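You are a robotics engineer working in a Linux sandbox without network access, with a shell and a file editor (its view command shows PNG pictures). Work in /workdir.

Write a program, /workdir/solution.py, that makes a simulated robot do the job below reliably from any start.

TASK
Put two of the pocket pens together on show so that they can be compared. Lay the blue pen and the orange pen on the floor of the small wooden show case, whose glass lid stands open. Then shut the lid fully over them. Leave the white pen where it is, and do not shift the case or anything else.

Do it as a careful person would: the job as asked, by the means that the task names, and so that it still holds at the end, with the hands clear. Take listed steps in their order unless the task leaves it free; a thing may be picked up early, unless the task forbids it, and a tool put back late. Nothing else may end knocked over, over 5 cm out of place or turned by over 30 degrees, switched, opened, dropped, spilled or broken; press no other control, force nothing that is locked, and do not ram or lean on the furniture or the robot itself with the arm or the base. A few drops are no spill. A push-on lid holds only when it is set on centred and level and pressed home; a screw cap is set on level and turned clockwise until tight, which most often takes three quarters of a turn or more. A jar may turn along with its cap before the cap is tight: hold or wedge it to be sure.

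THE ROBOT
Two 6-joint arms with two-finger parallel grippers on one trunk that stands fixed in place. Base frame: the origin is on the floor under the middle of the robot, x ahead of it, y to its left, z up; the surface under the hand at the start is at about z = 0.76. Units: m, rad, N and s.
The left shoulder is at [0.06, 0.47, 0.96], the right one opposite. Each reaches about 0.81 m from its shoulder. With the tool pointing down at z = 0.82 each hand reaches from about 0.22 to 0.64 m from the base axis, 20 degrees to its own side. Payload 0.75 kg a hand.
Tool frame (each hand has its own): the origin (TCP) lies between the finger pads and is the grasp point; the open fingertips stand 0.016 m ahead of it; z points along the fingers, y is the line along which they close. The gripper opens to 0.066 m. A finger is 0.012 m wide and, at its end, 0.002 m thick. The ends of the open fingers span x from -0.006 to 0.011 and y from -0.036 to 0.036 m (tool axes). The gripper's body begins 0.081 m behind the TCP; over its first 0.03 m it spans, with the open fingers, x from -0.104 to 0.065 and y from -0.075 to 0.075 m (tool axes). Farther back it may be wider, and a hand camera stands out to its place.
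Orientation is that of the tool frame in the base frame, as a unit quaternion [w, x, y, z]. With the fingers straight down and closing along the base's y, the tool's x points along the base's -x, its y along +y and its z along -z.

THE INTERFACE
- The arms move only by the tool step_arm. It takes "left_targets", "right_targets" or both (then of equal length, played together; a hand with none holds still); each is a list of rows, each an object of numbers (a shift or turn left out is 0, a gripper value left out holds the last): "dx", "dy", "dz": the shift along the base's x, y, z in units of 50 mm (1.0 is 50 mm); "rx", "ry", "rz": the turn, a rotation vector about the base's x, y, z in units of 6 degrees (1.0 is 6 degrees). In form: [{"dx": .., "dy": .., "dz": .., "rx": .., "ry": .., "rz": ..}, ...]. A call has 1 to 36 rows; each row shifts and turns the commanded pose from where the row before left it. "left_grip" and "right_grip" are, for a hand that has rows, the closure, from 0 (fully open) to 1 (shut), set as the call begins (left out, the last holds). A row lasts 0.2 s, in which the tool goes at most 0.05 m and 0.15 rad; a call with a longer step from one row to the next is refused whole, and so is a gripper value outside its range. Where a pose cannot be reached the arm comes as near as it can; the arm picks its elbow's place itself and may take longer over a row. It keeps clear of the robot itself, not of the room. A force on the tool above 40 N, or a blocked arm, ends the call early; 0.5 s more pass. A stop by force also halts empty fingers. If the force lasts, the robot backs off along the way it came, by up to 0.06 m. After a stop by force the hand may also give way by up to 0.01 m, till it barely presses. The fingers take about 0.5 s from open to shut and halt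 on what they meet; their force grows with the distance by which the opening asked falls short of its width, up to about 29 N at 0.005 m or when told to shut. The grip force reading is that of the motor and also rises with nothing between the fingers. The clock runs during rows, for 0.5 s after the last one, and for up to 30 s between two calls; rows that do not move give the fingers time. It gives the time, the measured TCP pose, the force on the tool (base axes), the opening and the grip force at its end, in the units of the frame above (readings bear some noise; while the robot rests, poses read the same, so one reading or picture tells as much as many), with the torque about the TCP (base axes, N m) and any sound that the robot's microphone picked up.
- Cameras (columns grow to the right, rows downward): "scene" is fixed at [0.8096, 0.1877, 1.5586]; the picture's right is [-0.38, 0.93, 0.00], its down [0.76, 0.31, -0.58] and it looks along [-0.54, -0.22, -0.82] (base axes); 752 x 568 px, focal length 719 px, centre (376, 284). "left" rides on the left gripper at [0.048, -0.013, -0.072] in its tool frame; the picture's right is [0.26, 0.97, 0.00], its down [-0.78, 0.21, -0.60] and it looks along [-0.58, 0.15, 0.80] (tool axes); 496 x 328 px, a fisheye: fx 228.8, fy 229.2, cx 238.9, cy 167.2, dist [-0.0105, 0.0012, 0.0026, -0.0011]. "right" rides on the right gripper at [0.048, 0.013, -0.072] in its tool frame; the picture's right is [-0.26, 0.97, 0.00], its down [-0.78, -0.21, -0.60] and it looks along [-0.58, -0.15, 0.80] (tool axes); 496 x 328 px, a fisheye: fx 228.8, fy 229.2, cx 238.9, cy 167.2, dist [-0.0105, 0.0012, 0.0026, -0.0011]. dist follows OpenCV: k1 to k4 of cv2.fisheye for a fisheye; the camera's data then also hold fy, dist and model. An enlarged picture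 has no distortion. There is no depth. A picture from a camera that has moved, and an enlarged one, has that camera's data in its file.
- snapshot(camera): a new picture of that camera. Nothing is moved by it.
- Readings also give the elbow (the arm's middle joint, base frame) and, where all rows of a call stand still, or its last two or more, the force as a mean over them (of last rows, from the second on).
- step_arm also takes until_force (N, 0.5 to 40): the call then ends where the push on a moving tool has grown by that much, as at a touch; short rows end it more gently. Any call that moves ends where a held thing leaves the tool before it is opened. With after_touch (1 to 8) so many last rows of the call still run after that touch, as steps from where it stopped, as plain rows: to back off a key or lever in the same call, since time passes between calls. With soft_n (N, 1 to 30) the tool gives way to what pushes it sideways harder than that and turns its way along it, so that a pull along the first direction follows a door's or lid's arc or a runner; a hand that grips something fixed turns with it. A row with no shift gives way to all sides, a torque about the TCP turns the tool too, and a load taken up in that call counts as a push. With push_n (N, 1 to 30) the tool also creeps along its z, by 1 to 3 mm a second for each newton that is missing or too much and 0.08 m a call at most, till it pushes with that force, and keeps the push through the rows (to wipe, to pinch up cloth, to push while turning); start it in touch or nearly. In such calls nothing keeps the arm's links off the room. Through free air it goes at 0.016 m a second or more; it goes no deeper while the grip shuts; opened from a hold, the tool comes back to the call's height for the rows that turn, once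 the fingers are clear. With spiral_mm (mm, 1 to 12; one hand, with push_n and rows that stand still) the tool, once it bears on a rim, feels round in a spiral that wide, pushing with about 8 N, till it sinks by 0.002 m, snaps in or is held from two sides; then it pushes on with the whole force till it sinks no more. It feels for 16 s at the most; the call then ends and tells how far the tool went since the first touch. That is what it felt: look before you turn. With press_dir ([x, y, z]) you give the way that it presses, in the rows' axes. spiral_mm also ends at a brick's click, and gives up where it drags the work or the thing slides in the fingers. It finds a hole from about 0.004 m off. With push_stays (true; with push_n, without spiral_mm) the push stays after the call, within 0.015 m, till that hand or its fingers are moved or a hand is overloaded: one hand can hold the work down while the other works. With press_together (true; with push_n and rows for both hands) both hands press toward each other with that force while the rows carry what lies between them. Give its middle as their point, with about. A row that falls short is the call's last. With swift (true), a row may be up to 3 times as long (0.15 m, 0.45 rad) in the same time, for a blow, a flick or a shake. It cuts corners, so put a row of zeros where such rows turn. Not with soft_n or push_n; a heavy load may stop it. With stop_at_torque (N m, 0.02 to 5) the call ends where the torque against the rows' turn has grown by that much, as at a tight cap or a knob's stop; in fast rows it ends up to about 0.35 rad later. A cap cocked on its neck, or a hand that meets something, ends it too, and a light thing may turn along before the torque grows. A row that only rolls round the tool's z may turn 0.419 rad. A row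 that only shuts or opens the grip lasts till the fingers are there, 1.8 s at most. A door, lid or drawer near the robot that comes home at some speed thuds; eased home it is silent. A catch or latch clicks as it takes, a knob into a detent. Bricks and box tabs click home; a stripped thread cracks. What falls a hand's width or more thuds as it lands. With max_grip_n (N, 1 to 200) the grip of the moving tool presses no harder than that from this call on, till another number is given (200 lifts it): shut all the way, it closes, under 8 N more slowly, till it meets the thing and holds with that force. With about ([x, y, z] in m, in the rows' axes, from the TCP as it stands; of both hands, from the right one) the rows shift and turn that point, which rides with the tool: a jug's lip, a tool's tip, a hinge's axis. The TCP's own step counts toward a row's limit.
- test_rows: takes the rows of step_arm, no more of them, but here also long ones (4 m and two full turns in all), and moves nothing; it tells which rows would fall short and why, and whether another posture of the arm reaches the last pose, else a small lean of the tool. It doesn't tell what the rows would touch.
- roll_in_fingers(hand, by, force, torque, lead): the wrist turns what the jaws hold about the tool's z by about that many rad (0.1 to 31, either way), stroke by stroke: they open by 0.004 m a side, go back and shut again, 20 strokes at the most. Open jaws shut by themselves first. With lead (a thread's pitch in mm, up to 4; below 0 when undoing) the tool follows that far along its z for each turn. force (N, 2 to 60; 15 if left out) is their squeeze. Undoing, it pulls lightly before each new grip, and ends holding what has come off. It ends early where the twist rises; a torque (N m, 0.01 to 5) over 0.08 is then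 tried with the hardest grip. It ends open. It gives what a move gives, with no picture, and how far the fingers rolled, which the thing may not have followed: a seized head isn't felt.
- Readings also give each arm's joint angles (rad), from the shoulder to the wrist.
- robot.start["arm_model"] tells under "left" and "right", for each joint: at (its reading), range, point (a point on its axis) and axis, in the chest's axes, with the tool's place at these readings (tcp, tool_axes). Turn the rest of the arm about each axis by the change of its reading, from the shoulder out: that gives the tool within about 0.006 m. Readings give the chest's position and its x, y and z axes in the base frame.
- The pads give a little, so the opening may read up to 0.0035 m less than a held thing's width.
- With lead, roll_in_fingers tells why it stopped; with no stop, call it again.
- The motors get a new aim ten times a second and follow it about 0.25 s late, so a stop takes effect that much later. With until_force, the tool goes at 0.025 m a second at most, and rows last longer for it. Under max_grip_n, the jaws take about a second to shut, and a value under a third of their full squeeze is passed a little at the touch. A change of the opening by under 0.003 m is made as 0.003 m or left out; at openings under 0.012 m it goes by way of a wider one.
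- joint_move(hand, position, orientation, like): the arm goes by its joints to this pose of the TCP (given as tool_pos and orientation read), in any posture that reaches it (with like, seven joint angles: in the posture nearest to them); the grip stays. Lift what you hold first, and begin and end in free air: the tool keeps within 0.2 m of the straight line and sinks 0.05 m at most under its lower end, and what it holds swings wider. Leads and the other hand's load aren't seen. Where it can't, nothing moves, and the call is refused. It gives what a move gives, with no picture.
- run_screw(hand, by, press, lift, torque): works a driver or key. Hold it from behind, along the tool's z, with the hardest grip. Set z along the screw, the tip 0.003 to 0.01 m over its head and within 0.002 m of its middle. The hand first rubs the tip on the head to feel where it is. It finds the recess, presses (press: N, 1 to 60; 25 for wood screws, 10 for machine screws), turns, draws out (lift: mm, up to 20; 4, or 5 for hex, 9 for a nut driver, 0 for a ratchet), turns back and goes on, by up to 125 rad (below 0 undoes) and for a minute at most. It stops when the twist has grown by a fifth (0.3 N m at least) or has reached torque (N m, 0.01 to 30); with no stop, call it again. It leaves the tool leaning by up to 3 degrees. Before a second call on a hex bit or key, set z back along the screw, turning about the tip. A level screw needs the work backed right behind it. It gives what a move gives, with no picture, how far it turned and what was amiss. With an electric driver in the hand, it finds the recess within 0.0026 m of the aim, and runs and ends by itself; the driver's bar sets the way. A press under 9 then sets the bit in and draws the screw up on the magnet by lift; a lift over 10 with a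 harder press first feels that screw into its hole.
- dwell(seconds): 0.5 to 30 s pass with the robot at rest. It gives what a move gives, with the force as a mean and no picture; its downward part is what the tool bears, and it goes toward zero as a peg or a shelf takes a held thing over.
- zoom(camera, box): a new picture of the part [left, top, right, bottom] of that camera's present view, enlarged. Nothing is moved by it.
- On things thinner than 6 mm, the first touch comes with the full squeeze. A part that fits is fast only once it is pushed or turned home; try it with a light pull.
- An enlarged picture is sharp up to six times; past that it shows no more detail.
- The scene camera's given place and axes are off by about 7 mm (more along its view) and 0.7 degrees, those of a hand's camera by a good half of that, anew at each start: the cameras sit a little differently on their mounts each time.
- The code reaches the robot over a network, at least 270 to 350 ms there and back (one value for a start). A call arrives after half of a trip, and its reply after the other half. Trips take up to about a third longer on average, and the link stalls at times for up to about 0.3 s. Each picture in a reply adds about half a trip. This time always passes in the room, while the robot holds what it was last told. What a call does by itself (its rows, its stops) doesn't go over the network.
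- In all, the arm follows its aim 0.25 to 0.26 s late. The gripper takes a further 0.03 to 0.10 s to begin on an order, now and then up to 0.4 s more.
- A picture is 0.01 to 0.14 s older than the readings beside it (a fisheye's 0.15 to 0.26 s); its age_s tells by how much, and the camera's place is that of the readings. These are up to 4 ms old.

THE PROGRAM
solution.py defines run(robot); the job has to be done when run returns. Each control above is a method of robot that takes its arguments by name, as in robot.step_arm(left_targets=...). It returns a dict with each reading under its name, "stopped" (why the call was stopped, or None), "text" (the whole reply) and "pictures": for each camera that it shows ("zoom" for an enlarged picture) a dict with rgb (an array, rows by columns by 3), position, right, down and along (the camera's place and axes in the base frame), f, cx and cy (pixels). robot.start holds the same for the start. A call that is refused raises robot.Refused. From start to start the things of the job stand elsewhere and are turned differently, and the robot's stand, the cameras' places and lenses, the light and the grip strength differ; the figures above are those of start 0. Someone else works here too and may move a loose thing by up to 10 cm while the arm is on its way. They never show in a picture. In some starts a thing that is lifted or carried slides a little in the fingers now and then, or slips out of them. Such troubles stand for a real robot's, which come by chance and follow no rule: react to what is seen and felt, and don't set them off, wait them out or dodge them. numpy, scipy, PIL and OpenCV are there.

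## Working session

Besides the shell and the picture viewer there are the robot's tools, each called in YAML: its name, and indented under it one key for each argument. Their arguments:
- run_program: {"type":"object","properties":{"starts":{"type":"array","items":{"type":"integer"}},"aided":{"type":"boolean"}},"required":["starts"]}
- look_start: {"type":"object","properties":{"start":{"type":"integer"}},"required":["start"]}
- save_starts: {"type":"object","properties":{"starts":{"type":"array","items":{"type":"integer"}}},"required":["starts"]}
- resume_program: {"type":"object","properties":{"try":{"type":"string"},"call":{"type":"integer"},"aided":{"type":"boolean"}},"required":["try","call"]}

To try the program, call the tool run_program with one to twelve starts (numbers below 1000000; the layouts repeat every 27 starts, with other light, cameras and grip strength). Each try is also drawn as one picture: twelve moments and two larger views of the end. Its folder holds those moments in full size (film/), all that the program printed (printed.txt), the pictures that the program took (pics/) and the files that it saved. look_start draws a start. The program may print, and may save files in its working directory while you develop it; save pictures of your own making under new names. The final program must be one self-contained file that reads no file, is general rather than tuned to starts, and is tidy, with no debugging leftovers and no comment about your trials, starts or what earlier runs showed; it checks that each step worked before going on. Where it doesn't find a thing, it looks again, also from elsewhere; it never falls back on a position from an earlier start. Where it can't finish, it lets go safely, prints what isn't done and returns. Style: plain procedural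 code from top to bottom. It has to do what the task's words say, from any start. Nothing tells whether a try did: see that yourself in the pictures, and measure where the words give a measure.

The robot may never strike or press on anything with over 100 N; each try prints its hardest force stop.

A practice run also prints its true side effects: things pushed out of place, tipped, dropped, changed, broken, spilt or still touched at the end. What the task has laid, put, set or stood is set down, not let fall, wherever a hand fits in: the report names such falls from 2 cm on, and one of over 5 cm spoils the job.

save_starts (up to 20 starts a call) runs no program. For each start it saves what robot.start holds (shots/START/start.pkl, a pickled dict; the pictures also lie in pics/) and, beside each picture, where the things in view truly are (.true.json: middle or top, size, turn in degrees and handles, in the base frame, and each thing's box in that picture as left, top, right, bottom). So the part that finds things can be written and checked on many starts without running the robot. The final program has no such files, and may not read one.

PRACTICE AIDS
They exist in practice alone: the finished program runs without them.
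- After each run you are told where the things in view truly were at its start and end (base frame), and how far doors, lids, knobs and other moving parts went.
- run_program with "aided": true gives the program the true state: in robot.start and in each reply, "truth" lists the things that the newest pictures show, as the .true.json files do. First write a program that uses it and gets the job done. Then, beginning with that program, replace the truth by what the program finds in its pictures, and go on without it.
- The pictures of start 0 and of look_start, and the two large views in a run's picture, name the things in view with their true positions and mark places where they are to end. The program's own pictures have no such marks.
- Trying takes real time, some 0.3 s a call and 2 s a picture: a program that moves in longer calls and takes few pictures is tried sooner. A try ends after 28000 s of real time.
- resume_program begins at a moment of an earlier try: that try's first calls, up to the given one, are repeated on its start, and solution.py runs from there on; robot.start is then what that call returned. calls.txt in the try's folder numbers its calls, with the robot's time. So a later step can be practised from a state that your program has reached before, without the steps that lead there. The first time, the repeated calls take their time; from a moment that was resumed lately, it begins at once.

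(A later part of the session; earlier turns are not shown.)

```bash
cd /workdir; cat src/b_vision.py
```

```text
# ---------------------------------------------------------------- pictures

def camera_pose(picture):
    return np.c_[picture["right"], picture["down"], picture["along"]], np.array(picture["position"])


def pixels(picture, camera, points):
    p = (points - camera[1]) @ camera[0]
    if picture.get("model") == "fisheye":
        radius = np.maximum(np.hypot(p[..., 0], p[..., 1]), 1e-9)
        angle = np.arctan2(radius, p[..., 2])
        scale = angle * np.polyval([*picture["dist"][::-1], 1], np.minimum(angle, 1.4) ** 2) / radius
    else:
        scale = 1 / np.maximum(p[..., 2], 1e-4)
    return np.stack([picture["cx"] + picture["f"] * scale * p[..., 0],
                     picture["cy"] + picture.get("fy", picture["f"]) * scale * p[..., 1]], -1)


def sample(image, uv):
    return map_coordinates(image, [uv[..., 1], uv[..., 0]], order=1, mode="nearest")


def picture_mask(picture, mount=None, opening=None):
    """1 where the picture shows the room, 0 on its border and, for a hand's camera, on the fingers."""
    rows, columns = picture["rgb"].shape[:2]
    mask = np.ones((rows, columns), np.uint8)
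    if mount is not None:
        for side in (-1, 1):
            uv = np.round(pixels(picture, mount, finger_sections(opening, side))).astype(np.int32)
            for near, far in zip(uv, uv[1:]):
                cv2.fillConvexPoly(mask, cv2.convexHull(np.r_[near, far]), 0)
        mask = cv2.erode(mask, np.ones((7, 7), np.uint8))
    if picture.get("model") == "fisheye":
        v, u = np.mgrid[:rows, :columns]
        mask[np.hypot(u - picture["cx"], v - picture["cy"]) > 1.03 * picture["f"]] = 0
    mask[:2] = mask[-2:] = mask[:, :2] = mask[:, -2:] = 0
    return mask.astype(np.float32)


def make_view(picture, camera, mask):
    """A picture with its camera's pose, its mask and its colours as shares of the table's colour."""
    rgb = cv2.GaussianBlur(picture["rgb"].astype(np.float32), (0, 0), 0.6)
    uv = pixels(picture, camera, grid(np.arange(0.28, 0.58, 0.006), span(0.36, 0.006), [TABLE]))
    uv = np.round(uv[sample(mask, uv) > 0.99]).astype(int)
    colours = rgb[uv[:, 1], uv[:, 0]] if len(uv) > 100 else rgb[mask > 0]
    brightness, warmth = colours.sum(1), colours[:, 0] / (colours[:, 2] + 1)
    colours = colours[(brightness >= 0.6 * np.percentile(brightness, 90)) & (warmth >= np.percentile(warmth, 20))]
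    wood = np.percentile(colours, 60, axis=0) if len(colours) else rgb.max((0, 1))
    return dict(picture, camera=camera, mask=mask, shares=(rgb / (wood + 1e-3)).astype(np.float32))


# ---------------------------------------------------------------- fitting a shape's edges to a picture

def hidden(boxes, eye, points):
    """Whether the line of sight through each point meets one of the boxes."""
    met = np.zeros(len(points), bool)
    for centre, axes, half in boxes:
        start, ray = (eye - centre) @ axes, (points - eye) @ axes
        ray[np.abs(ray) < 1e-9] = 1e-9
        a, b = (-half - start) / ray, (half - start) / ray
        met |= np.minimum(a, b).max(1) < np.maximum(a, b).min(1)
    return met


def outline(boxes, eye, others=()):
    """Points along the boxes' long edges that stand against the background, and the way out from each."""
    points, outward = [], []
    for centre, axes, half in boxes:
        e = (eye - centre) @ axes
        for k, si, sj in grid([0, 1, 2], [-1, 1], [-1, 1]):
            i, j = (k + 1) % 3, (k + 2) % 3
            if half[k] < 0.02 or (si * e[i] > half[i]) == (sj * e[j] > half[j]):
                continue
            along = span(half[k] - 0.005, 0.004)
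            p = np.zeros((len(along), 3))
            p[:, k], p[:, i], p[:, j] = along, si * half[i], sj * half[j]
            d = unit(np.cross(np.eye(3)[k], p - e))
            points.append(centre + p @ axes.T)
            outward.append(d * np.sign(d[:, i] * si + d[:, j] * sj)[:, None] @ axes.T)
    points, outward, every = np.vstack(points), np.vstack(outward), [*boxes, *others]
    free = ~hidden(every, eye, points + 0.002 * outward) & ~hidden(every, eye, points + 0.005 * outward)
    return points[free], outward[free]


def case_edges(eye, angle):
    """The case's outline (kind 0) and, under an open lid, the border of its felt (kind 1)."""
    lid = lid_bars(angle)
    p, d = outline([box([*-CASE_HALF, 0], [*CASE_HALF, RIM_Z]), *lid], eye)
    outer = ((p[:, 0] > 0.001 - CASE_HALF[0]) | (p[:, 2] > RIM_Z + 0.001)) & (p[:, 2] > 0.001)
    q, e = outline(case_walls(), eye, lid)
    inner = (np.abs(q[:, :2]) < FLOOR_HALF + 1e-4).all(1) & (angle > 60 * DEG)
    return np.r_[p[outer], q[inner]], np.r_[d[outer], e[inner]], np.repeat([0, 1], [outer.sum(), inner.sum()])


def case_images(view):
    """For each kind of edge, an image that is dark on the case's wood and bright beside it."""
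    shares = np.maximum(view["shares"], 0)
    felt = np.clip(0.65 * np.sqrt(shares[..., 2]) - 1.3 * np.sqrt(shares[..., 0]), -0.5, 0) + 0.5
    return [np.minimum(shares[..., 1:].min(2), 1), felt]


def finger_edges(eye):
    """The outline of the open fingers' ends."""
    points, outward = [], []
    for side in (-1, 1):
        corners = np.array([[0.0131, 0.02, -0.04], [0.0046, 0.004, 0], [0.0046, 0, 0], [-0.0046, 0, 0],
                            [-0.02, 0.0046, -0.04]])
        corners = (corners + [PAD_X, WIDE / 2, TIP_Z]) * [1, side, 1]
        for k, count, end in [(0, 14, 0.06), (2, 5, 0.15), (3, 10, 0.06)]:
            edge = corners[k + 1] - corners[k]
            p = corners[k] + np.linspace(end, 1 - end, count)[:, None] * edge
            d = unit(np.cross(edge, p - eye))
            points.append(p)
            outward.append(d * np.sign(((p - [0, side * (WIDE / 2 + 0.005), -0.01]) * d).sum(1))[:, None])
    return np.vstack(points), np.vstack(outward), np.zeros(sum(map(len, points)), int)


def sample_kinds(images, kinds, uv):
    values = np.zeros(uv.shape[:-1])
    for k, image in enumerate(images):
        values[kinds == k] = sample(image, uv[kinds == k])
    return values


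def edge_contrast(view, images, edges, camera, shifts, depth):
    """The mean contrast across a shape's edges for each shift of the shape."""
    points, outward, kinds = edges
    moved, out = points[:, None] + shifts, depth * outward[:, None]
    a, b = pixels(view, camera, moved + out), pixels(view, camera, moved - out)
    seen = sample(view["mask"], a) * sample(view["mask"], b)
    contrast = np.clip(sample_kinds(images, kinds, a) - sample_kinds(images, kinds, b), -0.3, 0.5)
    return (seen * contrast).sum(0) / (seen.sum(0) + 0.15 * len(points) + 1e-6)


def nearest_edges(view, images, kinds, uv, normals, reach):
    """How far along each normal the picture steps from dark to bright, whether it does, and whether it is in view."""
    steps = span(np.ceil(reach) + 2, 0.5)
    lines = uv[:, None] + steps[:, None] * normals[:, None]
    values, shown = sample_kinds(images, kinds, lines), sample(view["mask"], lines) > 0.99
    rise, steps, i = values[:, 6:] - values[:, :-6], steps[3:-3], np.arange(len(uv))
    merit = rise * np.exp(-0.25 * (steps / reach) ** 2) * (values[:, :-6] < 0.6) * shown[:, 6:] * shown[:, :-6]
    k = np.clip(merit.argmax(1), 1, len(steps) - 2)
    k = np.clip(k + np.argmax([rise[i, k - 1], rise[i, k], rise[i, k + 1]], 0) - 1, 1, len(steps) - 2)
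    a, b, c = rise[i, k - 1], rise[i, k], rise[i, k + 1]
    offsets = steps[k] + 0.5 * np.clip(0.5 * (a - c) / np.minimum(a - 2 * b + c, -1e-6), -1, 1)
    seen = sample(view["mask"], uv - 2 * normals) * sample(view["mask"], uv + 2 * normals) > 0.99
    return offsets, seen & (b > 0.1), seen


def fit_edges(view, images, edges_from, camera, prior, spread, reaches):
    """Move the camera, in the shape's frame, till the shape's edges lie on the picture's.

    Gives the camera, the number of edge points that fit and their share of those in view.
    """
    stiffness = 1 / np.repeat(spread, 3) ** 2
    for reach in reaches:
        points, outward, kinds = edges_from(camera[1])
        uv = pixels(view, camera, points)
        normals = unit(pixels(view, camera, points + 1e-4 * outward) - uv)
        offsets, found, seen = nearest_edges(view, images, kinds, uv, normals, reach)
        slopes = np.stack([((pixels(view, camera, points @ rotation(d[3:]).T + d[:3]) - uv) * normals).sum(1) / 1e-5
                           for d in 1e-5 * np.eye(6)], 1)
        turn = prior[0] @ camera[0].T
        drift, step = np.r_[prior[1] - turn @ camera[1], rotation_vector(turn)], np.zeros(6)
        for scale in (reach, reach / 2, max(1.2, reach / 3)):
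            weighted = slopes.T * found / (1 + ((offsets - slopes @ step) / scale) ** 2) ** 2 / 9
            step = np.linalg.solve(weighted @ slopes + np.diag(stiffness), weighted @ offsets - stiffness * drift)
        back = rotation(-step[3:])
        camera = back @ camera[0], back @ (camera[1] - step[:3])
    fitting = (found & (np.abs(offsets - slopes @ step) < 1.5)).sum()
    return camera, fitting, fitting / max(seen.sum(), 1)


def fit_mount(picture, rgb, mount):
    """A hand camera's true place on the gripper, from the open fingers, and the number of points that fit."""
    brightness = cv2.GaussianBlur(rgb.astype(np.float32).max(2), (0, 0), 0.6)
    images = [np.minimum(brightness / (np.percentile(brightness[:200, 100:400], 70) + 1), 1)]
    view, steps = dict(picture, mask=picture_mask(picture)), span(0.012, 0.0015)
    shifts = grid(steps, steps, steps)
    shift = shifts[edge_contrast(view, images, finger_edges(mount[1]), mount, shifts, 0.0012).argmax()]
    return fit_edges(view, images, finger_edges, (mount[0], mount[1] - shift), mount, [0.005, 0.004], [5, 4, 3, 3])[:2]


def in_case_frame(case, camera):
    return case["axes"].T @ camera[0], case["axes"].T @ (camera[1] - case["origin"])


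def search_case(view, case, half, step, turns):
    """The best match of the case within half of its given place: (contrast, case)."""
    images, shifts, best = case_images(view), grid(span(half[0], step), span(half[1], step), [0]), (-1, case)
    for turn in turns:
        turned = dict(case, axes=about_z(turn) @ case["axes"])
        camera = in_case_frame(turned, view["camera"])
        edges = [part[::2] for part in case_edges(camera[1], case["lid"])]
        contrast = edge_contrast(view, images, edges, camera, shifts, max(0.003, 0.7 * step))
        if contrast.max() > best[0]:
            best = contrast.max(), dict(turned, origin=case["origin"] + turned["axes"] @ shifts[contrast.argmax()])
    return best


def fit_case(view, case, half=0.03):
    """The camera's true pose in the frame of a case that stands near its given place, or None."""
    case = search_case(view, case, (half, half), 0.003, np.array([-4, 0, 4]) * DEG)[1]
    camera = in_case_frame(case, view["camera"])
    per_metre = view["f"] / np.linalg.norm(camera[1])
    reaches = [max(2.5, r * per_metre) for r in (0.008, 0.008, 0.006, 0.004, 0.003, 0.002, 0.002)]
    camera, fitting, share = fit_edges(view, case_images(view), lambda eye: case_edges(eye, case["lid"]),
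                                       camera, camera, [0.012, 0.05], reaches)
    return camera if fitting >= 50 and share >= 0.55 else None


def find_case(view):
    """The open case anywhere on the table before the robot, or None."""
    middle = dict(origin=np.array([0.42, 0.0, TABLE]), axes=np.eye(3), lid=LID_OPEN)
    case = search_case(view, middle, (0.18, 0.26), 0.008, span(32 * DEG, 8 * DEG))[1]
    fitted = fit_case(view, case, 0.012)
    if fitted is None:
        return None
    axes = view["camera"][0] @ fitted[0].T
    eye, sight = view["camera"][1], -axes @ fitted[1]
    return dict(case, origin=eye + sight * (TABLE - eye[2]) / sight[2], axes=about_z(rotation_vector(axes)[2]))


# ---------------------------------------------------------------- finding a pen

def colour_image(view, colour):
    red, green, blue = np.moveaxis(view["shares"], 2, 0)
    if colour == "white":
        return np.clip(np.minimum(blue - 1.08 * red, green - 0.75), 0, 0.2) * 2
    return np.clip(blue - 1.8 * red if colour == "blue" else red - 1.3 * blue, 0, 0.4)


def search_pen(view, colour, centre, half, case):
    """The level bar of this colour that stands out most within half of the centre: (contrast, place, heading).

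    The case's frame is left out, since its wood can look like the orange pen.
    """
    step, border = 0.002, 23
    xs, ys = span(half[0] + border * step, step), span(half[1] + border * step, step)
    places = centre + grid(xs, ys, [0]).reshape(len(xs), len(ys), 3)
    uv = pixels(view, view["camera"], places)
    frame = in_base_frame(case, case_walls() + lid_bars(case["lid"])) if case else []
    on_frame = hidden([(c, axes, size + 0.002) for c, axes, size in frame], view["camera"][1], places.reshape(-1, 3))
    seen = sample(view["mask"], uv)
    tint = sample(colour_image(view, colour), uv) * seen * ~on_frame.reshape(seen.shape)
    dx, dy = np.meshgrid(span(border * step, step), span(border * step, step), indexing="ij")
    inner = np.s_[border:-border, border:-border]
    best = (-1, centre, 0)
    for heading in np.arange(0, 180, 6) * DEG:
        along, across = dx * np.cos(heading) + dy * np.sin(heading), dy * np.cos(heading) - dx * np.sin(heading)
        means = []
        for middle, width, unseen in [(0, 0.004, 0.25), (-0.014, 0.004, 0.02), (0.014, 0.004, 0.02)]:
            band = ((np.abs(along) < 0.042) & (np.abs(across - middle) < width)).astype(np.float32)
            total, area = (cv2.filter2D(a, -1, band, borderType=cv2.BORDER_CONSTANT) for a in (tint, seen))
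            means.append(total / (area + unseen * band.sum()))
        contrast = (means[0] - np.maximum(means[1], means[2]))[inner]
        if contrast.max() > best[0]:
            best = contrast.max(), places[inner].reshape(-1, 3)[contrast.argmax()], heading
    return best


def pen_strip(view, image, centre, heading):
    """The image and the mask on a level strip along a pen, in steps of a millimetre."""
    along, across = span(0.085, 0.001), span(0.013, 0.001)
    places = centre + along[:, None, None] * level(heading) + across[:, None] * level(heading + np.pi / 2)
    uv = pixels(view, view["camera"], places)
    return along, across, sample(image, uv), sample(view["mask"], uv) > 0.99


def centre_line(view, colour, centre, heading):
    """Lay a line that runs roughly along a pen on the middle of its barrel."""
    image = colour_image(view, colour)
    for _ in range(3):
        along, across, tint, seen = pen_strip(view, image, centre, heading)
        tint = (tint - (tint * seen)[:, [0, -1]].max(1, keepdims=True)) * seen
        on = tint > max(0.03, 0.4 * np.percentile(tint, 93))
        rows = (on.sum(1) >= 4) & seen[:, 5:-5].all(1)
        if rows.sum() < 15:
            break
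        middles = (across[on.argmax(1)] + across[::-1][on[:, ::-1].argmax(1)]) / 2
        for _ in range(2):
            slope, offset = np.polyfit(along[rows], middles[rows], 1)
            misfit = np.abs(middles - offset - slope * along)
            rows &= misfit <= max(0.001, np.percentile(misfit[rows], 75))
        centre, heading = centre + offset * level(heading + np.pi / 2), heading + np.arctan(slope)
        centre = centre + along[rows][[0, -1]].mean() * level(heading)
    return centre, heading


def match_pen(view, colour, centre, heading, ways, scales):
    """Slide a pen's pattern along a line, either way round and at these scales.

    Glare can whiten a facet, so the barrel is told by its most coloured one, and the tip's end by the slider's detail.
    """
    along, across, tint, seen = pen_strip(view, colour_image(view, colour), centre, heading)
    shares = np.stack([pen_strip(view, view["shares"][..., k], centre, heading)[2] for k in range(3)], -1)
    on_pen = np.abs(across) < 0.0065
    coloured = np.maximum((tint * seen)[:, on_pen].max(1) - (tint * seen)[:, [0, -1]].max(1), 0)
    coloured = np.minimum(coloured / max(0.05, 0.6 * np.percentile(coloured, 90)), 1)
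    shown = np.maximum(seen[:, on_pen].all(1), coloured)
    inner = shares[:, np.abs(across) < 0.0015].mean(1)
    unlike = np.minimum(*[np.linalg.norm(inner - shares[:, edge].mean(1), axis=1) for edge in ([0, 1], [-2, -1])])
    solid = np.minimum(unlike / 0.25, 1)
    change = np.linalg.norm(np.roll(shares, 3, 0) - np.roll(shares, -3, 0), axis=2) * np.roll(seen, 3, 0) * np.roll(seen, -3, 0)
    detail = np.minimum(change[:, on_pen].max(1) / 0.35, 1)
    tries = grid(span(0.035, 0.001), ways, scales)
    at = (along - tries[:, :1]) * tries[:, 1:2] / tries[:, 2:]
    barrel, plain, slider, whole = (np.clip(np.minimum(at - a, b - at) / 0.003 + 0.5, 0, 1)
                                    for a, b in (BARREL, PLAIN_PART, SLIDER, WHOLE_PEN))
    weight = 1 / ((centre + np.outer(along, level(heading)) - view["camera"][1]) ** 2).sum(1)
    weight /= weight[len(along) // 2]
    misfit = (coloured - barrel) ** 2 @ (weight * shown) + 0.4 * (solid - whole) ** 2 @ (weight * seen.all(1))
    best = (misfit + 0.4 * (plain - slider) @ ((detail - 0.5) * shown) + 30 * (tries[:, 2] - 1) ** 2).argmin()
    shift, way, scale = tries[best]
    return dict(centre=centre + shift * level(heading), heading=heading + np.pi * (way < 0), scale=scale,
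                seen=barrel[best] @ shown / barrel[best].sum(), misfit=misfit[best] / max(whole[best] @ (weight * shown), 1))


def find_pen(view, colour, centre, half, case):
    """A pen that lies with its axis at the centre's height: its middle, the heading of its tip and more; or None."""
    contrast, place, heading = search_pen(view, colour, centre + 0.003 * UP, half, case)
    if contrast < 0.06:
        return None
    if colour == "white":
        return dict(centre=place - 0.003 * UP, heading=heading)
    pen = match_pen(view, colour, *centre_line(view, colour, place, heading), [-1, 1], np.arange(0.76, 1.35, 0.02))
    pen.update(centre=pen["centre"] - 0.003 * UP, contrast=contrast)
    return pen if pen["seen"] > 0.3 else None
```

```bash
cd /workdir; cat src/c_arms.py
```

```text
# ---------------------------------------------------------------- moving an arm

def forward(model, joints):
    """The tool's place and axes, and the arm's Jacobian, at these joint angles."""
    axes, origin, hinges, pivots = np.eye(3), model["chest"], [], []
    for j, angle in zip(JOINTS, joints):
        hinge, pivot = unit(np.array(model["axis"][j])), np.array(model["point"][j])
        hinges.append(axes @ hinge)
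        pivots.append(axes @ pivot + origin)
        axes = axes @ rotation(hinge * (angle - model["at"][j]))
        origin = pivots[-1] - axes @ pivot
    place = axes @ model["tcp"] + origin
    return place, axes @ np.transpose(model["tool_axes"]), np.c_[np.cross(hinges, place - pivots), hinges].T


def inverse(model, place, axes, joints):
    for _ in range(20):
        now_place, now_axes, jacobian = forward(model, joints)
        error = np.r_[place - now_place, rotation_vector(axes @ now_axes.T)]
        if np.abs(error).max() < 1e-5:
            return joints
        joints = joints + np.clip(np.linalg.solve(jacobian.T @ jacobian + 1e-6 * np.eye(6), jacobian.T @ error), -0.2, 0.2)
    raise RuntimeError("a pose is out of reach")


def aim_for(model, joints):
    """The place and axes to command for these joint angles; the farther out the arm is, the more it sags."""
    place, axes, jacobian = forward(model, joints)
    return place - SAG * jacobian[2, 1] * UP, axes


def read_tool(job, hand):
    w, x, y, z = job["reply"][hand + "_orientation"]
    return np.array(job["reply"][hand + "_tool_pos"]), Rotation.from_quat([x, y, z, w]).as_matrix()


def read_joints(job, hand):
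    return np.array(job["reply"][hand + "_joint angles"])[JOINTS]


def true_tool(job, hand):
    """The tool's place and axes: its reading with the error that the camera has measured taken out."""
    place, axes = read_tool(job, hand)
    return place + job[hand]["shift"], job[hand]["turn"] @ axes


def usable_heading(hand, heading):
    """The heading as an angle round the middle of the wrist's range."""
    middle = -SIDE[hand] * 40 * DEG
    return middle + wrap(heading - middle)


def present_pose(job, hand):
    place, axes = true_tool(job, hand)
    heading, roll, pitch = Rotation.from_matrix(axes * [-1, 1, -1]).as_euler("ZXY")
    return np.r_[place, usable_heading(hand, heading), -pitch, roll]


def distance(a, b):
    """How far two poses are apart, a turn counted as the way that a point 0.2 m out goes."""
    return max(np.linalg.norm((b - a)[:3]), 0.2 * np.linalg.norm((b - a)[3:]))


def between(poses, step):
    return [pose for a, b in zip(poses, poses[1:]) for pose in np.linspace(a, b, int(distance(a, b) / step) + 2)[1:]]


def send(job, hand, rows, opening=None):
    for first in range(0, len(rows), 36):
        options = {hand + "_targets": [dict(zip(("dx", "dy", "dz", "rx", "ry", "rz"), map(float, row)))
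                                       for row in rows[first:first + 36]]}
        if opening is not None:
            options[hand + "_grip"] = 1 - opening / WIDE
        job["reply"] = job["robot"].step_arm(**options)
        if job["reply"]["stopped"]:
            raise RuntimeError(f"the {hand} arm was stopped: {job['reply']['stopped']}")


def set_opening(job, hand, opening):
    if abs(job["reply"][hand + "_opening"] - opening) > 0.002:
        send(job, hand, np.zeros((2, 6)), opening)


def rows_between(a, b):
    row = np.r_[(b[0] - a[0]) / 0.05, rotation_vector(b[1] @ a[1].T) / (6 * DEG)]
    parts = int(max(np.linalg.norm(row[:3]) / 0.95, np.linalg.norm(row[3:]) / 1.4)) + 1
    return [row / parts] * parts


def move(job, hand, poses, speed=0.12, pressing=False):
    """Go through the poses. Friction holds each joint back, so its aim leads by its play, the way it turns."""
    arm, (place, axes) = job[hand], read_tool(job, hand)
    joints, lead, run, rows = read_joints(job, hand), arm["lead"], np.zeros(6), []
    model_place, model_axes, _ = forward(arm["model"], joints)
    aim = aim_for(arm["model"], joints + lead)
    for pose in between([present_pose(job, hand), *poses], 0.2 * speed):
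        goal = inverse(arm["model"], pose[:3] - arm["shift"] - place + model_place,
                       arm["turn"].T @ tool_axes(pose) @ axes.T @ model_axes, joints)
        step, joints = goal - joints, goal
        run = np.where(step * run < 0, step, run + step)
        limit = np.maximum(JOINT_PLAY, lead * np.sign(step))
        lead = np.clip(lead + 8 * step, -limit, limit)
        last, aim = aim, aim_for(arm["model"], joints + lead)
        rows += rows_between(last, aim)
    arm["lead"] = np.zeros(6)
    send(job, hand, rows + [np.zeros(6)])
    over = read_joints(job, hand) - joints
    turning = np.where(np.abs(run + over) > 0.003, np.sign(run + over), np.clip((lead - over) / JOINT_PLAY, -1, 1))
    arm["lead"] = lead - over if pressing else turning * JOINT_PLAY


def settle(job, hand, poses, speed=0.12, tolerance=0.002):
    """Go through the poses and correct the last one by the readings."""
    move(job, hand, poses, speed)
    for _ in range(3):
        if np.linalg.norm((present_pose(job, hand) - poses[-1])[:3]) <= tolerance:
            break
        move(job, hand, poses[-1:], speed)


def touch_down(job, hand, pose):
    """Sink in short steps till the fingertips rest, then stop pressing; gives how far above the pose that is.

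    A touch shows as a push beyond the friction of free sinking. One that comes early has to show twice.
    """
    arm, here, friction, touches = job[hand], present_pose(job, hand), 10, 0
    for _ in range(14):
        height = here[2] - pose[2]
        step = np.clip(0.45 * height, 0.003, 0.003 if touches else 0.012)
        aim = raised(pose, height - step) if height > 0.008 else raised(here, -step)
        move(job, hand, [aim], 0.03, pressing=True)
        here, push = present_pose(job, hand), job["reply"][hand + "_contact_force"][2]
        if here[2] - aim[2] < 0.0012 and push < friction + 4:
            friction, touches = max(push, 3.5), 0
        elif push > friction + 2.5:
            touches += 1
        if touches > (here[2] > pose[2] + 0.007) or here[2] < pose[2] - 0.012:
            break
    joints, lead, arm["lead"] = read_joints(job, hand), arm["lead"], np.zeros(6)
    send(job, hand, rows_between(forward(arm["model"], joints + lead), forward(arm["model"], joints)))
    return here[2] - pose[2]


# ---------------------------------------------------------------- keeping clear of things

def pen_box(pen):
    return pen["centre"], about_z(pen["heading"]), PEN_HALF


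def pen_line(centre, heading):
    return centre + np.outer(span(0.052, 0.013), level(heading))


def support(job, place):
    """The height of what lies under a place: the case's floor or the table."""
    spot = (place - job["case"]["origin"]) @ job["case"]["axes"]
    return TABLE + FLOOR_Z * (np.abs(spot[:2]) < CASE_HALF).all()


def obstacles(job, hand, without=()):
    """The case, its lid, the pens and the beam that the arms stand on."""
    case = job["case"]
    lid = box([0, -CASE_HALF[1], 0], [TAB_END, CASE_HALF[1], 0.008], HINGE, lid_axes(case["lid"]))
    pens = [pen_box(pen) for colour, pen in job["pens"].items() if colour not in without]
    return in_base_frame(case, [lid, *case_walls()]) + pens + [beam(job, hand)]


def beam(job, hand):
    return box([-0.2, -0.7, 0.805], [0.172, 0.7, 0.87], job[hand]["shift"])


def clearance(poses, points, boxes):
    """The least gap between tool points and boxes over the poses, less a margin that grows away from the tips."""
    margin = 0.002 + 0.06 * np.linalg.norm(points - TIP_Z * UP, axis=1)
    moved = np.array([pose[:3] + points @ tool_axes(pose).T for pose in poses])
    return min((box_distance(moved, *each) - margin).min() for each in boxes)


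def spare_reach(job, hand, poses):
    """How much farther the arm could stretch at the farthest pose; below 0 also past the wrist's range."""
    model, spare = job[hand]["model"], []
    for pose in poses:
        arm = pose[:3] - job[hand]["shift"] - WRIST * tool_axes(pose)[:, 2] - model["chest"] - model["point"][1]
        twist = abs(pose[3] - np.arctan2(arm[1], arm[0]))
        spare.append(min(REACH - np.linalg.norm(arm), 0.2 * (155 * DEG - twist)))
    return min(spare)


def travel(job, hand, goal, load=None, speed=0.12, tolerance=0.003):
    """Go to the goal by the shortest way that is clear: straight, round the lid, or over it."""
    here, case, boxes = present_pose(job, hand), job["case"], obstacles(job, hand)
    points = hand_points(job["reply"][hand + "_opening"])
    points = points if load is None else np.r_[points, load]
    ways = [[goal]]
    for x, y, share in grid([-0.04, 0, 0.06, 0.12, 0.18], span(0.2, 0.04), [0, 0.5, 1]):
        place = case["origin"] + case["axes"] @ [x, y, 0]
        ways.append([np.r_[place[:2], max(here[2], goal[2]), (here + share * (goal - here))[3:]], goal])
    for height in (0.05, 0.1, 0.15, 0.2) if load is None else ():
        ways.append([raised(pose, max(0, TABLE + height - pose[2])) for pose in (here, goal)] + [goal])
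    ways.sort(key=lambda way: sum(map(distance, [here, *way], way)))
    ways.append([raised(pose, max(0, TABLE + 0.21 - pose[2])) for pose in (here, goal)] + [goal])
    at_ends = [clearance([here, goal], points, [each]) for each in boxes]
    for way in ways:
        poses = between([here, *way], 0.012)
        if spare_reach(job, hand, poses) > -0.012 and all(clearance(poses, points, [each]) > min(0.012, gap - 0.002)
                                                          for each, gap in zip(boxes, at_ends)):
            return settle(job, hand, way, speed, tolerance)
    raise RuntimeError(f"there is no clear way for the {hand} hand")


def park(job, hand):
    """Go up and out to the arm's own side, with the fingers open."""
    here, rest = present_pose(job, hand), np.array([0.32, SIDE[hand] * 0.37, TABLE + 0.26, 0, 0, 0])
    if distance(here, rest) > 0.05:
        above = raised(here, max(0, TABLE + 0.21 - here[2]))
        above[:2] += 0.03 * unit(rest[:2] - here[:2])
        move(job, hand, [above, rest], 0.15)
    set_opening(job, hand, WIDE)
```

```bash
cd /workdir; cat src/d_task.py
```

```text
# ---------------------------------------------------------------- looking

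def hand_view(job, hand):
    """A new view from the hand's camera. Pictures of the open fingers also refine its place on the gripper."""
    arm, opening = job[hand], job["reply"][hand + "_opening"]
    picture = job["robot"].snapshot(camera=hand)["pictures"][hand]
    if opening > WIDE - 0.001 and arm["mount_points"] < 52:
        arm["brightest"] = np.maximum(arm["brightest"], picture["rgb"])
        mount, fitting = fit_mount(picture, arm["brightest"], arm["given_mount"])
        if fitting > arm["mount_points"]:
            arm.update(mount=mount, mount_points=fitting)
    place, axes = true_tool(job, hand)
    camera = axes @ arm["mount"][0], place + axes @ arm["mount"][1]
    return make_view(picture, camera, picture_mask(picture, arm["mount"], opening))


def scene_view(job):
    picture = job["robot"].snapshot(camera="scene")["pictures"]["scene"]
    return make_view(picture, camera_pose(picture), picture_mask(picture))


def overviews(job):
    """Views of the table with both arms out of the way: the scene camera's, then the hands' from high up."""
    for hand in SIDE:
        park(job, hand)
    yield scene_view(job)
    for x, y in [(0.33, 0.2), (0.33, 0.03), (0.29, 0.32), (0.42, 0.15)]:
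        for hand, side in SIDE.items():
            park(job, other(hand))
            move(job, hand, [np.array([x, side * y, TABLE + 0.23, 0, -5 * DEG, 0])], 0.15)
            yield hand_view(job, hand)


def set_case(job, case):
    job["case"] = case
    job["left"]["calibrated"] = job["right"]["calibrated"] = False


def watch_case(job):
    """Make sure that the case hasn't been moved, if the scene camera can see it past the arm."""
    case, before = find_case(scene_view(job)), job["case"]
    if case and (np.linalg.norm(case["origin"] - before["origin"]) > 0.02
                 or abs(rotation_vector(case["axes"] @ before["axes"].T)[2]) > 6 * DEG):
        set_case(job, case)
        raise RuntimeError("the case has been moved")


def survey(job, colours):
    """Find the case and the pens of these colours, from as many views as it takes."""
    for view in overviews(job):
        if not job["case"]:
            set_case(job, find_case(view))
        for colour in set(colours) - set(job["pens"]):
            pen = find_pen(view, colour, np.array([0.42, 0, TABLE + PEN_HALF[2]]), (0.24, 0.42), job["case"])
            if pen and pen["misfit"] < 0.3:
                job["pens"][colour] = pen
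        if job["case"] and set(colours) <= set(job["pens"]):
            return
    if not job["case"] or not set(colours) & set(job["pens"]):
        raise RuntimeError("the case or a pen is nowhere to be seen")


def other(hand):
    return "left" if hand == "right" else "right"


def case_pose(job, hand, place, lean, roll):
    """The pose at a place in the case's frame that looks along the hinge and is tipped by roll away from the lid."""
    case = job["case"]
    heading = rotation_vector(case["axes"])[2] - SIDE[hand] * 90 * DEG
    return np.r_[case["origin"] + case["axes"] @ place, heading, lean, SIDE[hand] * roll]


def go_over_case(job, hand, back):
    """Take the open hand to where its camera sees the whole case, and give that view."""
    poses = [case_pose(job, hand, [-0.025 - back, SIDE[hand] * (0.04 + back), 0.115 + back], lean, lean)
             for lean in np.arange(10, 36, 5) * DEG]
    travel(job, hand, max(poses, key=lambda pose: min(spare_reach(job, hand, [pose]), 0.01)), tolerance=0.01)
    set_opening(job, hand, WIDE)
    return hand_view(job, hand)


def calibrate(job, hand, view, half):
    """Measure the error of the tool's reading against the case, which the view shows; False if it doesn't."""
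    arm, case = job[hand], job["case"]
    fitted = fit_case(view, case, half)
    if fitted is None:
        return False
    camera = case["axes"] @ fitted[0], case["origin"] + case["axes"] @ fitted[1]
    axes = camera[0] @ arm["mount"][0].T
    read_place, read_axes = read_tool(job, hand)
    arm.update(turn=axes @ read_axes.T, shift=camera[1] - axes @ arm["mount"][1] - read_place, calibrated=True)
    if not job[other(hand)]["calibrated"]:
        job[other(hand)]["shift"] = arm["shift"] * [1, 1, 0]
    view["camera"] = camera
    return True


def lies_on_floor(case, pen):
    line = (pen_line(pen["centre"], pen["heading"]) - case["origin"]) @ case["axes"]
    return (np.abs(line[:, :2]) < FLOOR_HALF + 0.002).all() and abs(pen["scale"] - 1) < 0.07


def loose_colours(job):
    return [colour for colour in COLOURS if not job["pens"].get(colour, {}).get("laid")]


def inspect_case(job, hand):
    """Look into the open case: calibrate the hand by it and note which pens lie well on its floor."""
    park(job, other(hand))
    watch_case(job)
    for back in (0, 0.03):
        view = go_over_case(job, hand, back)
        if calibrate(job, hand, view, 0.06):
            break
    else:
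        set_case(job, None)
        raise RuntimeError("the open case is not where it was")
    case, pens = job["case"], job["pens"]
    for colour in COLOURS:
        pen = find_pen(view, colour, case["origin"] + (FLOOR_Z + PEN_HALF[2]) * UP, (0.1, 0.11), case)
        if pen and pen["misfit"] < 0.2 and pen["contrast"] > 0.09 and np.linalg.norm(pen["centre"] - case["origin"]) < 0.1:
            pens[colour] = dict(pen, laid=lies_on_floor(case, pen))
        elif colour not in loose_colours(job):
            del pens[colour]
    loose = loose_colours(job)
    laid = sorted((pens[colour] for colour in COLOURS if colour not in loose), key=lambda pen: -pen["scale"])
    if len(laid) == 2:
        laid[0]["laid"] = box_distance(pen_line(laid[0]["centre"], laid[0]["heading"]), *pen_box(laid[1])).min() > 0.001
    elif laid:
        laid[0]["laid"] = plan_laying(job, hand, loose[0], 15 * DEG)[0] > -0.015


# ---------------------------------------------------------------- choosing how to hold a pen

def on_support(pose, offset):
    """From the point under a pen's middle to the pose that holds it offset nearer, the fingertips touching down."""
    axes = tool_axes(pose)
    tips = grid(PAD_X + span(0.0046, 0.0046), [-0.008, 0.008], [TIP_Z])
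    height = -(tips @ axes[2]).min()
    pad = axes @ [PAD_X, 0, (PEN_HALF[2] - height - PAD_X * axes[2, 0]) / axes[2, 2]]
    return np.r_[pose[:3] + PEN_HALF[2] * UP - offset * level(pose[3]) - pad, pose[3:]]


def grip_pose(job, pen, heading, lean, roll, offset):
    heading += wrap(pen["heading"] - heading, np.pi)
    height = support(job, pen["centre"] - offset * level(heading))
    return on_support(np.r_[pen["centre"][:2], height, heading, lean, roll], offset)


def look_pose(grip):
    return grip + np.r_[-0.07 * tool_axes(grip)[:, 2] - 0.025 * level(grip[3]), 0, 0, 0]


def merit(gap, reach):
    """Room round the hand and spare reach count up to what is enough; a lack of either counts heavily."""
    return min(gap, 0.008) + 0.2 * min(reach, 0.03) + 4 * min(gap, 0) + 4 * min(reach, 0)


def plan_laying(job, hand, colour, lean):
    """Where across the floor to lay the pen and how far to tip the hand from the lid: (merit, x, roll).

    The first pen goes near the front wall, which leaves the most room for the second.
    """
    boxes, points, plans = obstacles(job, hand, COLOURS), hand_points(RELEASE_OPENING), []
    laid = [pen_box(pen) for name, pen in job["pens"].items() if name != colour and pen.get("laid")]
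    for x, roll in grid(span(0.028, 0.004) if laid else [-0.02, -0.018], np.arange(-5, 31, 5) * DEG):
        spot = case_pose(job, hand, [x, 0, FLOOR_Z], lean, roll)
        pose = on_support(spot, GRIP_OFFSET)
        poses = [pose, raised(pose, CARRY_HEIGHT)]
        gap = clearance(poses, points, boxes)
        if laid:
            line = pen_line(spot[:3] + PEN_HALF[2] * UP, spot[3])
            gap = min(gap, clearance([pose], points, laid) + 0.006, box_distance(line, *laid[0]).min() - 0.009)
        plans.append((merit(gap, spare_reach(job, hand, poses)) - 0.02 * abs(roll), x, roll))
    return max(plans)


def plan_grip(job, hand, colour):
    """The best way for this hand to take the pen so that it can also lay it: (merit, (heading, lean, roll, offset))."""
    pen, boxes, plans = job["pens"][colour], obstacles(job, hand, [colour]), []
    narrow, wide = hand_points(PICK_OPENING), hand_points(WIDE)
    headings = [usable_heading(hand, pen["heading"] + turn) for turn in (0, np.pi)]
    for lean in np.array([5, 15, 22, 30]) * DEG:
        laying = plan_laying(job, hand, colour, lean)[0]
        for heading, roll, extra in grid(headings, span(20 * DEG, 10 * DEG), [0, 0.015, -0.015]):
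            way = heading, lean, roll, GRIP_OFFSET + extra
            grip = grip_pose(job, pen, *way)
            gap = min(clearance([grip, raised(grip, CARRY_HEIGHT)], narrow, boxes), clearance([look_pose(grip)], wide, boxes))
            cost = 0.004 * abs(lean - 15 * DEG) + 0.015 * abs(roll) + 0.2 * abs(extra) + 0.001 * abs(heading + SIDE[hand] * 1.2)
            plans.append((laying + merit(gap, spare_reach(job, hand, [grip, look_pose(grip)])) - cost, way))
    return max(plans)


# ---------------------------------------------------------------- the steps of the job

def look_for_pen(job, hand, colour, half):
    """Find the pen again near where it was, and the white one if it lies near; gives how far the pen has moved."""
    view, before = hand_view(job, hand), job["pens"].pop(colour)
    centre = np.r_[before["centre"][:2], support(job, before["centre"]) + PEN_HALF[2]]
    pen = find_pen(view, colour, centre, (half, half), job["case"])
    if pen is None:
        raise RuntimeError(f"the {colour} pen is not where it was")
    if pen["seen"] > 0.95 and abs(pen["scale"] - 1) < 0.2:
        pen["centre"][:2] += (1 - 1 / pen["scale"]) * (view["camera"][1] - pen["centre"])[:2]
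    job["pens"][colour] = pen
    if half > 0.1:
        job["pens"].pop("white", None)
        white = find_pen(view, "white", pen["centre"], (half, half), job["case"])
        if white:
            job["pens"]["white"] = white
    return np.linalg.norm(pen["centre"] - before["centre"]) + 0.05 * abs(wrap(pen["heading"] - before["heading"], np.pi))


def holding(job, hand):
    return 0.004 < job["reply"][hand + "_opening"] < 0.017


def pick_up(job, hand, colour):
    """Grip the pen where it lies and note the hold: its pose, its offset and whether the tip points away."""
    for _ in range(4):
        value, way = plan_grip(job, hand, colour)
        if value < -0.03:
            raise RuntimeError(f"the {hand} hand can't get at the {colour} pen")
        look = look_pose(grip_pose(job, job["pens"][colour], *way))
        if distance(present_pose(job, hand), look) < 0.02:
            break
        travel(job, hand, look, tolerance=0.008)
        look_for_pen(job, hand, colour, 0.13)
    set_opening(job, hand, PICK_OPENING)
    grip = grip_pose(job, job["pens"][colour], *way)
    for _ in range(3):
        travel(job, hand, raised(grip, HOVER_HEIGHT), speed=0.08, tolerance=0.002)
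        if look_for_pen(job, hand, colour, 0.04) > 0.025:
            raise RuntimeError(f"the {colour} pen has moved")
        grip = grip_pose(job, job["pens"][colour], *way)
        if distance(raised(grip, HOVER_HEIGHT), present_pose(job, hand)) < 0.008:
            break
    if touch_down(job, hand, grip) > 0.016:
        raise RuntimeError(f"the fingers came down on something beside the {colour} pen")
    set_opening(job, hand, 0)
    pen, here = job["pens"].pop(colour), present_pose(job, hand)
    if not 0.008 < job["reply"][hand + "_opening"] < 0.017:
        raise RuntimeError(f"the fingers missed the {colour} pen")
    job[hand]["hold"] = dict(pose=here, offset=way[3] + (grip - here)[:3] @ level(here[3]),
                             tip=np.sign(np.cos(pen["heading"] - here[3])))


def held_pen(hold):
    """The held pen's middle and the way of its far end, in the tool frame."""
    pose = on_support(np.array([0, 0, 0, 0, hold["pose"][4], 0]), hold["offset"])
    axes = tool_axes(pose)
    return (PEN_HALF[2] * UP - pose[:3]) @ axes, axes[0]


def load_points(hold):
    middle, far = held_pen(hold)
    return middle + np.outer(span(0.07, 0.01), far)


def check_hold(job, hand, colour):
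    """Make sure that the pen is still held, and measure how far along it the fingers are."""
    if not holding(job, hand):
        raise RuntimeError(f"the {colour} pen has slipped out")
    hold, (place, axes) = job[hand]["hold"], true_tool(job, hand)
    middle, far = held_pen(hold)
    centre, heading = place + axes @ middle, np.arctan2(axes[1] @ far, axes[0] @ far)
    pen = match_pen(hand_view(job, hand), colour, centre + 0.004 * UP, heading, [hold["tip"]], [1])
    hold["offset"] += (pen["centre"] - centre) @ level(heading)


def lay_in_case(job, hand, colour):
    """Carry the held pen low over the table into the case, set it on the floor and let go."""
    hold = job[hand]["hold"]
    settle(job, hand, [raised(hold["pose"], CARRY_HEIGHT + TABLE - support(job, hold["pose"][:3]))], 0.05, 0.003)
    watch_case(job)
    check_hold(job, hand, colour)
    _, x, roll = plan_laying(job, hand, colour, hold["pose"][4])
    spot = case_pose(job, hand, [x, 0, FLOOR_Z], hold["pose"][4], roll)
    for _ in range(4):
        pose = on_support(spot, hold["offset"])
        travel(job, hand, raised(pose, CARRY_HEIGHT - FLOOR_Z), load_points(hold), 0.08, 0.002)
        watch_case(job)
        check_hold(job, hand, colour)
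        if distance(pose, on_support(spot, hold["offset"])) < 0.003:
            break
    if touch_down(job, hand, on_support(spot, hold["offset"])) > 0.008:
        raise RuntimeError("the hand came down on something in the case")
    del job[hand]["hold"]
    release(job, hand)


def release(job, hand):
    """Open just wide enough and draw the fingers up, clear of the case's rim."""
    set_opening(job, hand, max(RELEASE_OPENING, job["reply"][hand + "_opening"]))
    here = present_pose(job, hand)
    move(job, hand, [here + np.r_[-0.02 * tool_axes(here)[:, 2] + 0.03 * UP, 0, 0, 0]], 0.05)


def lid_pose(job, hand, tilts, angle, across):
    """The pose that has the lid's tab, at this angle, between the fingers and so far across toward the far one.

    The finger under the tab only ever draws back: if it advanced, the tab would catch on it and push the case.
    """
    lean, first_roll, last_roll = tilts
    roll = np.interp(angle, np.array([20, 56, 90]) * DEG, [last_roll, 30 * DEG, first_roll])
    last_overlap = min(0.0072 / np.sin(last_roll), (WIDE * np.sin(last_roll) - 0.01) / np.cos(last_roll)) / np.cos(lean)
    overlap = np.interp(angle, np.array([0, 50, 59]) * DEG, [min(last_overlap, 0.014), 0.018, 0.02])
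    pose = case_pose(job, hand, HINGE + lid_axes(angle) @ [TAB_END, 0, 0.003], lean, roll)
    pose[:3] -= tool_axes(pose) @ [PAD_X, SIDE[hand] * across, TIP_Z - overlap]
    return pose


def lid_stages(job, hand, tilts):
    """Openings and poses: straddle the tab, tip the lid over, lower it on the near finger, slide from under it."""
    def arc(across, *angles):
        return [lid_pose(job, hand, tilts, angle * DEG, across) for angle in angles]

    straddle, shut = arc(0.018, 100)[0], arc(-WIDE / 2, 0)[0]
    aside = shut - np.r_[0.005 * job["case"]["axes"][:, 0], 0, 0, 0]
    clear = aside - np.r_[0.003 * job["case"]["axes"][:, 0] + 0.022 * tool_axes(shut)[:, 2], 0, 0, 0]
    return [(WIDE, [raised(straddle, 0.04)]),
            (WIDE, [straddle] + arc(0.031, 97, 92, 86)),
            (0.028, arc(0.012, 75) + arc(-0.014, 59)),
            (WIDE, arc(-WIDE / 2, 46, 39, 32, 25)),
            (WIDE, arc(-WIDE / 2, 18, 12)),
            (WIDE, arc(-WIDE / 2, 6, 0)),
            (WIDE, [aside, clear, raised(clear, 0.04)])]


def plan_lid(job, hand):
    """The stages with the flattest finger under the tab that the beam and the arm's reach allow: (merit, stages)."""
    plans, points = [], hand_points(WIDE)
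    for tilts in grid([5, 15, 22, 30], [10, 20, 30], np.arange(15, 36, 2.5)) * DEG:
        stages = lid_stages(job, hand, tilts)
        poses = [pose for _, way in stages for pose in way]
        gap, reach = clearance(poses[-9:], points, [beam(job, hand)]), spare_reach(job, hand, poses)
        plans.append((merit(gap + 0.01, reach) + tilts @ [-0.008, -0.006, 0.015], stages))
    return max(plans, key=lambda plan: plan[0])


def shut_lid(job, hand):
    """Ease the lid shut, then look at what angle it stands."""
    (_, (above,)), *stages = plan_lid(job, hand)[1]
    travel(job, hand, above)
    watch_case(job)
    try:
        for opening, poses in stages:
            set_opening(job, hand, opening)
            move(job, hand, poses, 0.04)
    except RuntimeError as trouble:
        print("Letting go of the lid:", trouble)
        set_opening(job, hand, WIDE)
        release(job, hand)
    job["case"]["lid"] = LID_ANGLES[1]
    view = go_over_case(job, hand, 0)
    job["case"]["lid"] = max(LID_ANGLES, key=lambda angle: search_case(view, dict(job["case"], lid=angle),
                                                                       (0.006, 0.006), 0.002, [0])[0])


def carry_back(job, hand, hold):
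    """Take the held pen over the free spot of the table that is nearest to where it was picked up."""
    here, load = present_pose(job, hand), load_points(hold)
    settle(job, hand, [raised(here, hold["pose"][2] + CARRY_HEIGHT - here[2])], 0.05, 0.003)
    points, boxes = np.r_[hand_points(RELEASE_OPENING), load], obstacles(job, hand)
    for x, y in sorted(grid(span(0.12, 0.03), span(0.12, 0.03)), key=np.linalg.norm):
        pose = hold["pose"] + [x, y, 0, 0, 0, 0]
        if clearance([pose], points, boxes) > 0.005 and spare_reach(job, hand, [pose]) > 0:
            return travel(job, hand, raised(pose, CARRY_HEIGHT), load, 0.08)


def let_go(job, hand):
    """Set down whatever the hand holds and draw it back from the table."""
    hold = job[hand].pop("hold", None)
    if holding(job, hand):
        if hold:
            carry_back(job, hand, hold)
        here = present_pose(job, hand)
        touch_down(job, hand, raised(here, TABLE + TIP_Z - here[2]))
    if present_pose(job, hand)[2] < TABLE + 0.09:
        release(job, hand)


def next_step(job):
    """Do the next thing that isn't done: lay a pen and check it, or shut the lid."""
    loose = loose_colours(job)
    if not job["case"] or not set(loose) <= set(job["pens"]):
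        survey(job, loose)
    if not loose:
        hand = max(SIDE, key=lambda hand: plan_lid(job, hand)[0] + 0.004 * (hand == job["hand"]))
    else:
        colour = max((colour for colour in loose if colour in job["pens"]),
                     key=lambda colour: support(job, job["pens"][colour]["centre"]))
        hand = max(SIDE, key=lambda hand: plan_grip(job, hand, colour)[0])
    if hand != job["hand"] or not job[hand]["calibrated"]:
        job["hand"] = hand
        inspect_case(job, hand)
    elif loose:
        pick_up(job, hand, colour)
        lay_in_case(job, hand, colour)
        inspect_case(job, hand)
    else:
        shut_lid(job, hand)


def run(robot):
    job = dict(robot=robot, reply=robot.start, case=None, pens={}, hand=None)
    for hand in SIDE:
        picture, (place, axes) = robot.start["pictures"][hand], read_tool(job, hand)
        camera = camera_pose(picture)
        mount = axes.T @ camera[0], axes.T @ (camera[1] - place)
        job[hand] = dict(model=dict(robot.start["arm_model"][hand], chest=np.array(robot.start["chest position"])),
                         lead=np.zeros(6), shift=np.zeros(3), turn=np.eye(3), calibrated=False,
                         given_mount=mount, mount=mount, mount_points=20, brightest=picture["rgb"])
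    for step in range(MOST_STEPS + 3):
        try:
            for hand in SIDE:
                let_go(job, hand)
            if step >= MOST_STEPS or (job["case"] and job["case"]["lid"] < 60 * DEG):
                for hand in SIDE:
                    park(job, hand)
                break
            next_step(job)
        except (RuntimeError, ValueError, robot.Refused) as trouble:
            print("Trying again:", trouble)
            job["hand"] = None
    undone = [f"the {colour} pen is not on the case's floor" for colour in loose_colours(job)]
    if not job["case"] or job["case"]["lid"] > 0:
        undone.append("the lid is not shut")
    print("Not done: " + "; ".join(undone) if undone else "Both pens lie in the case and its lid is shut.")
```

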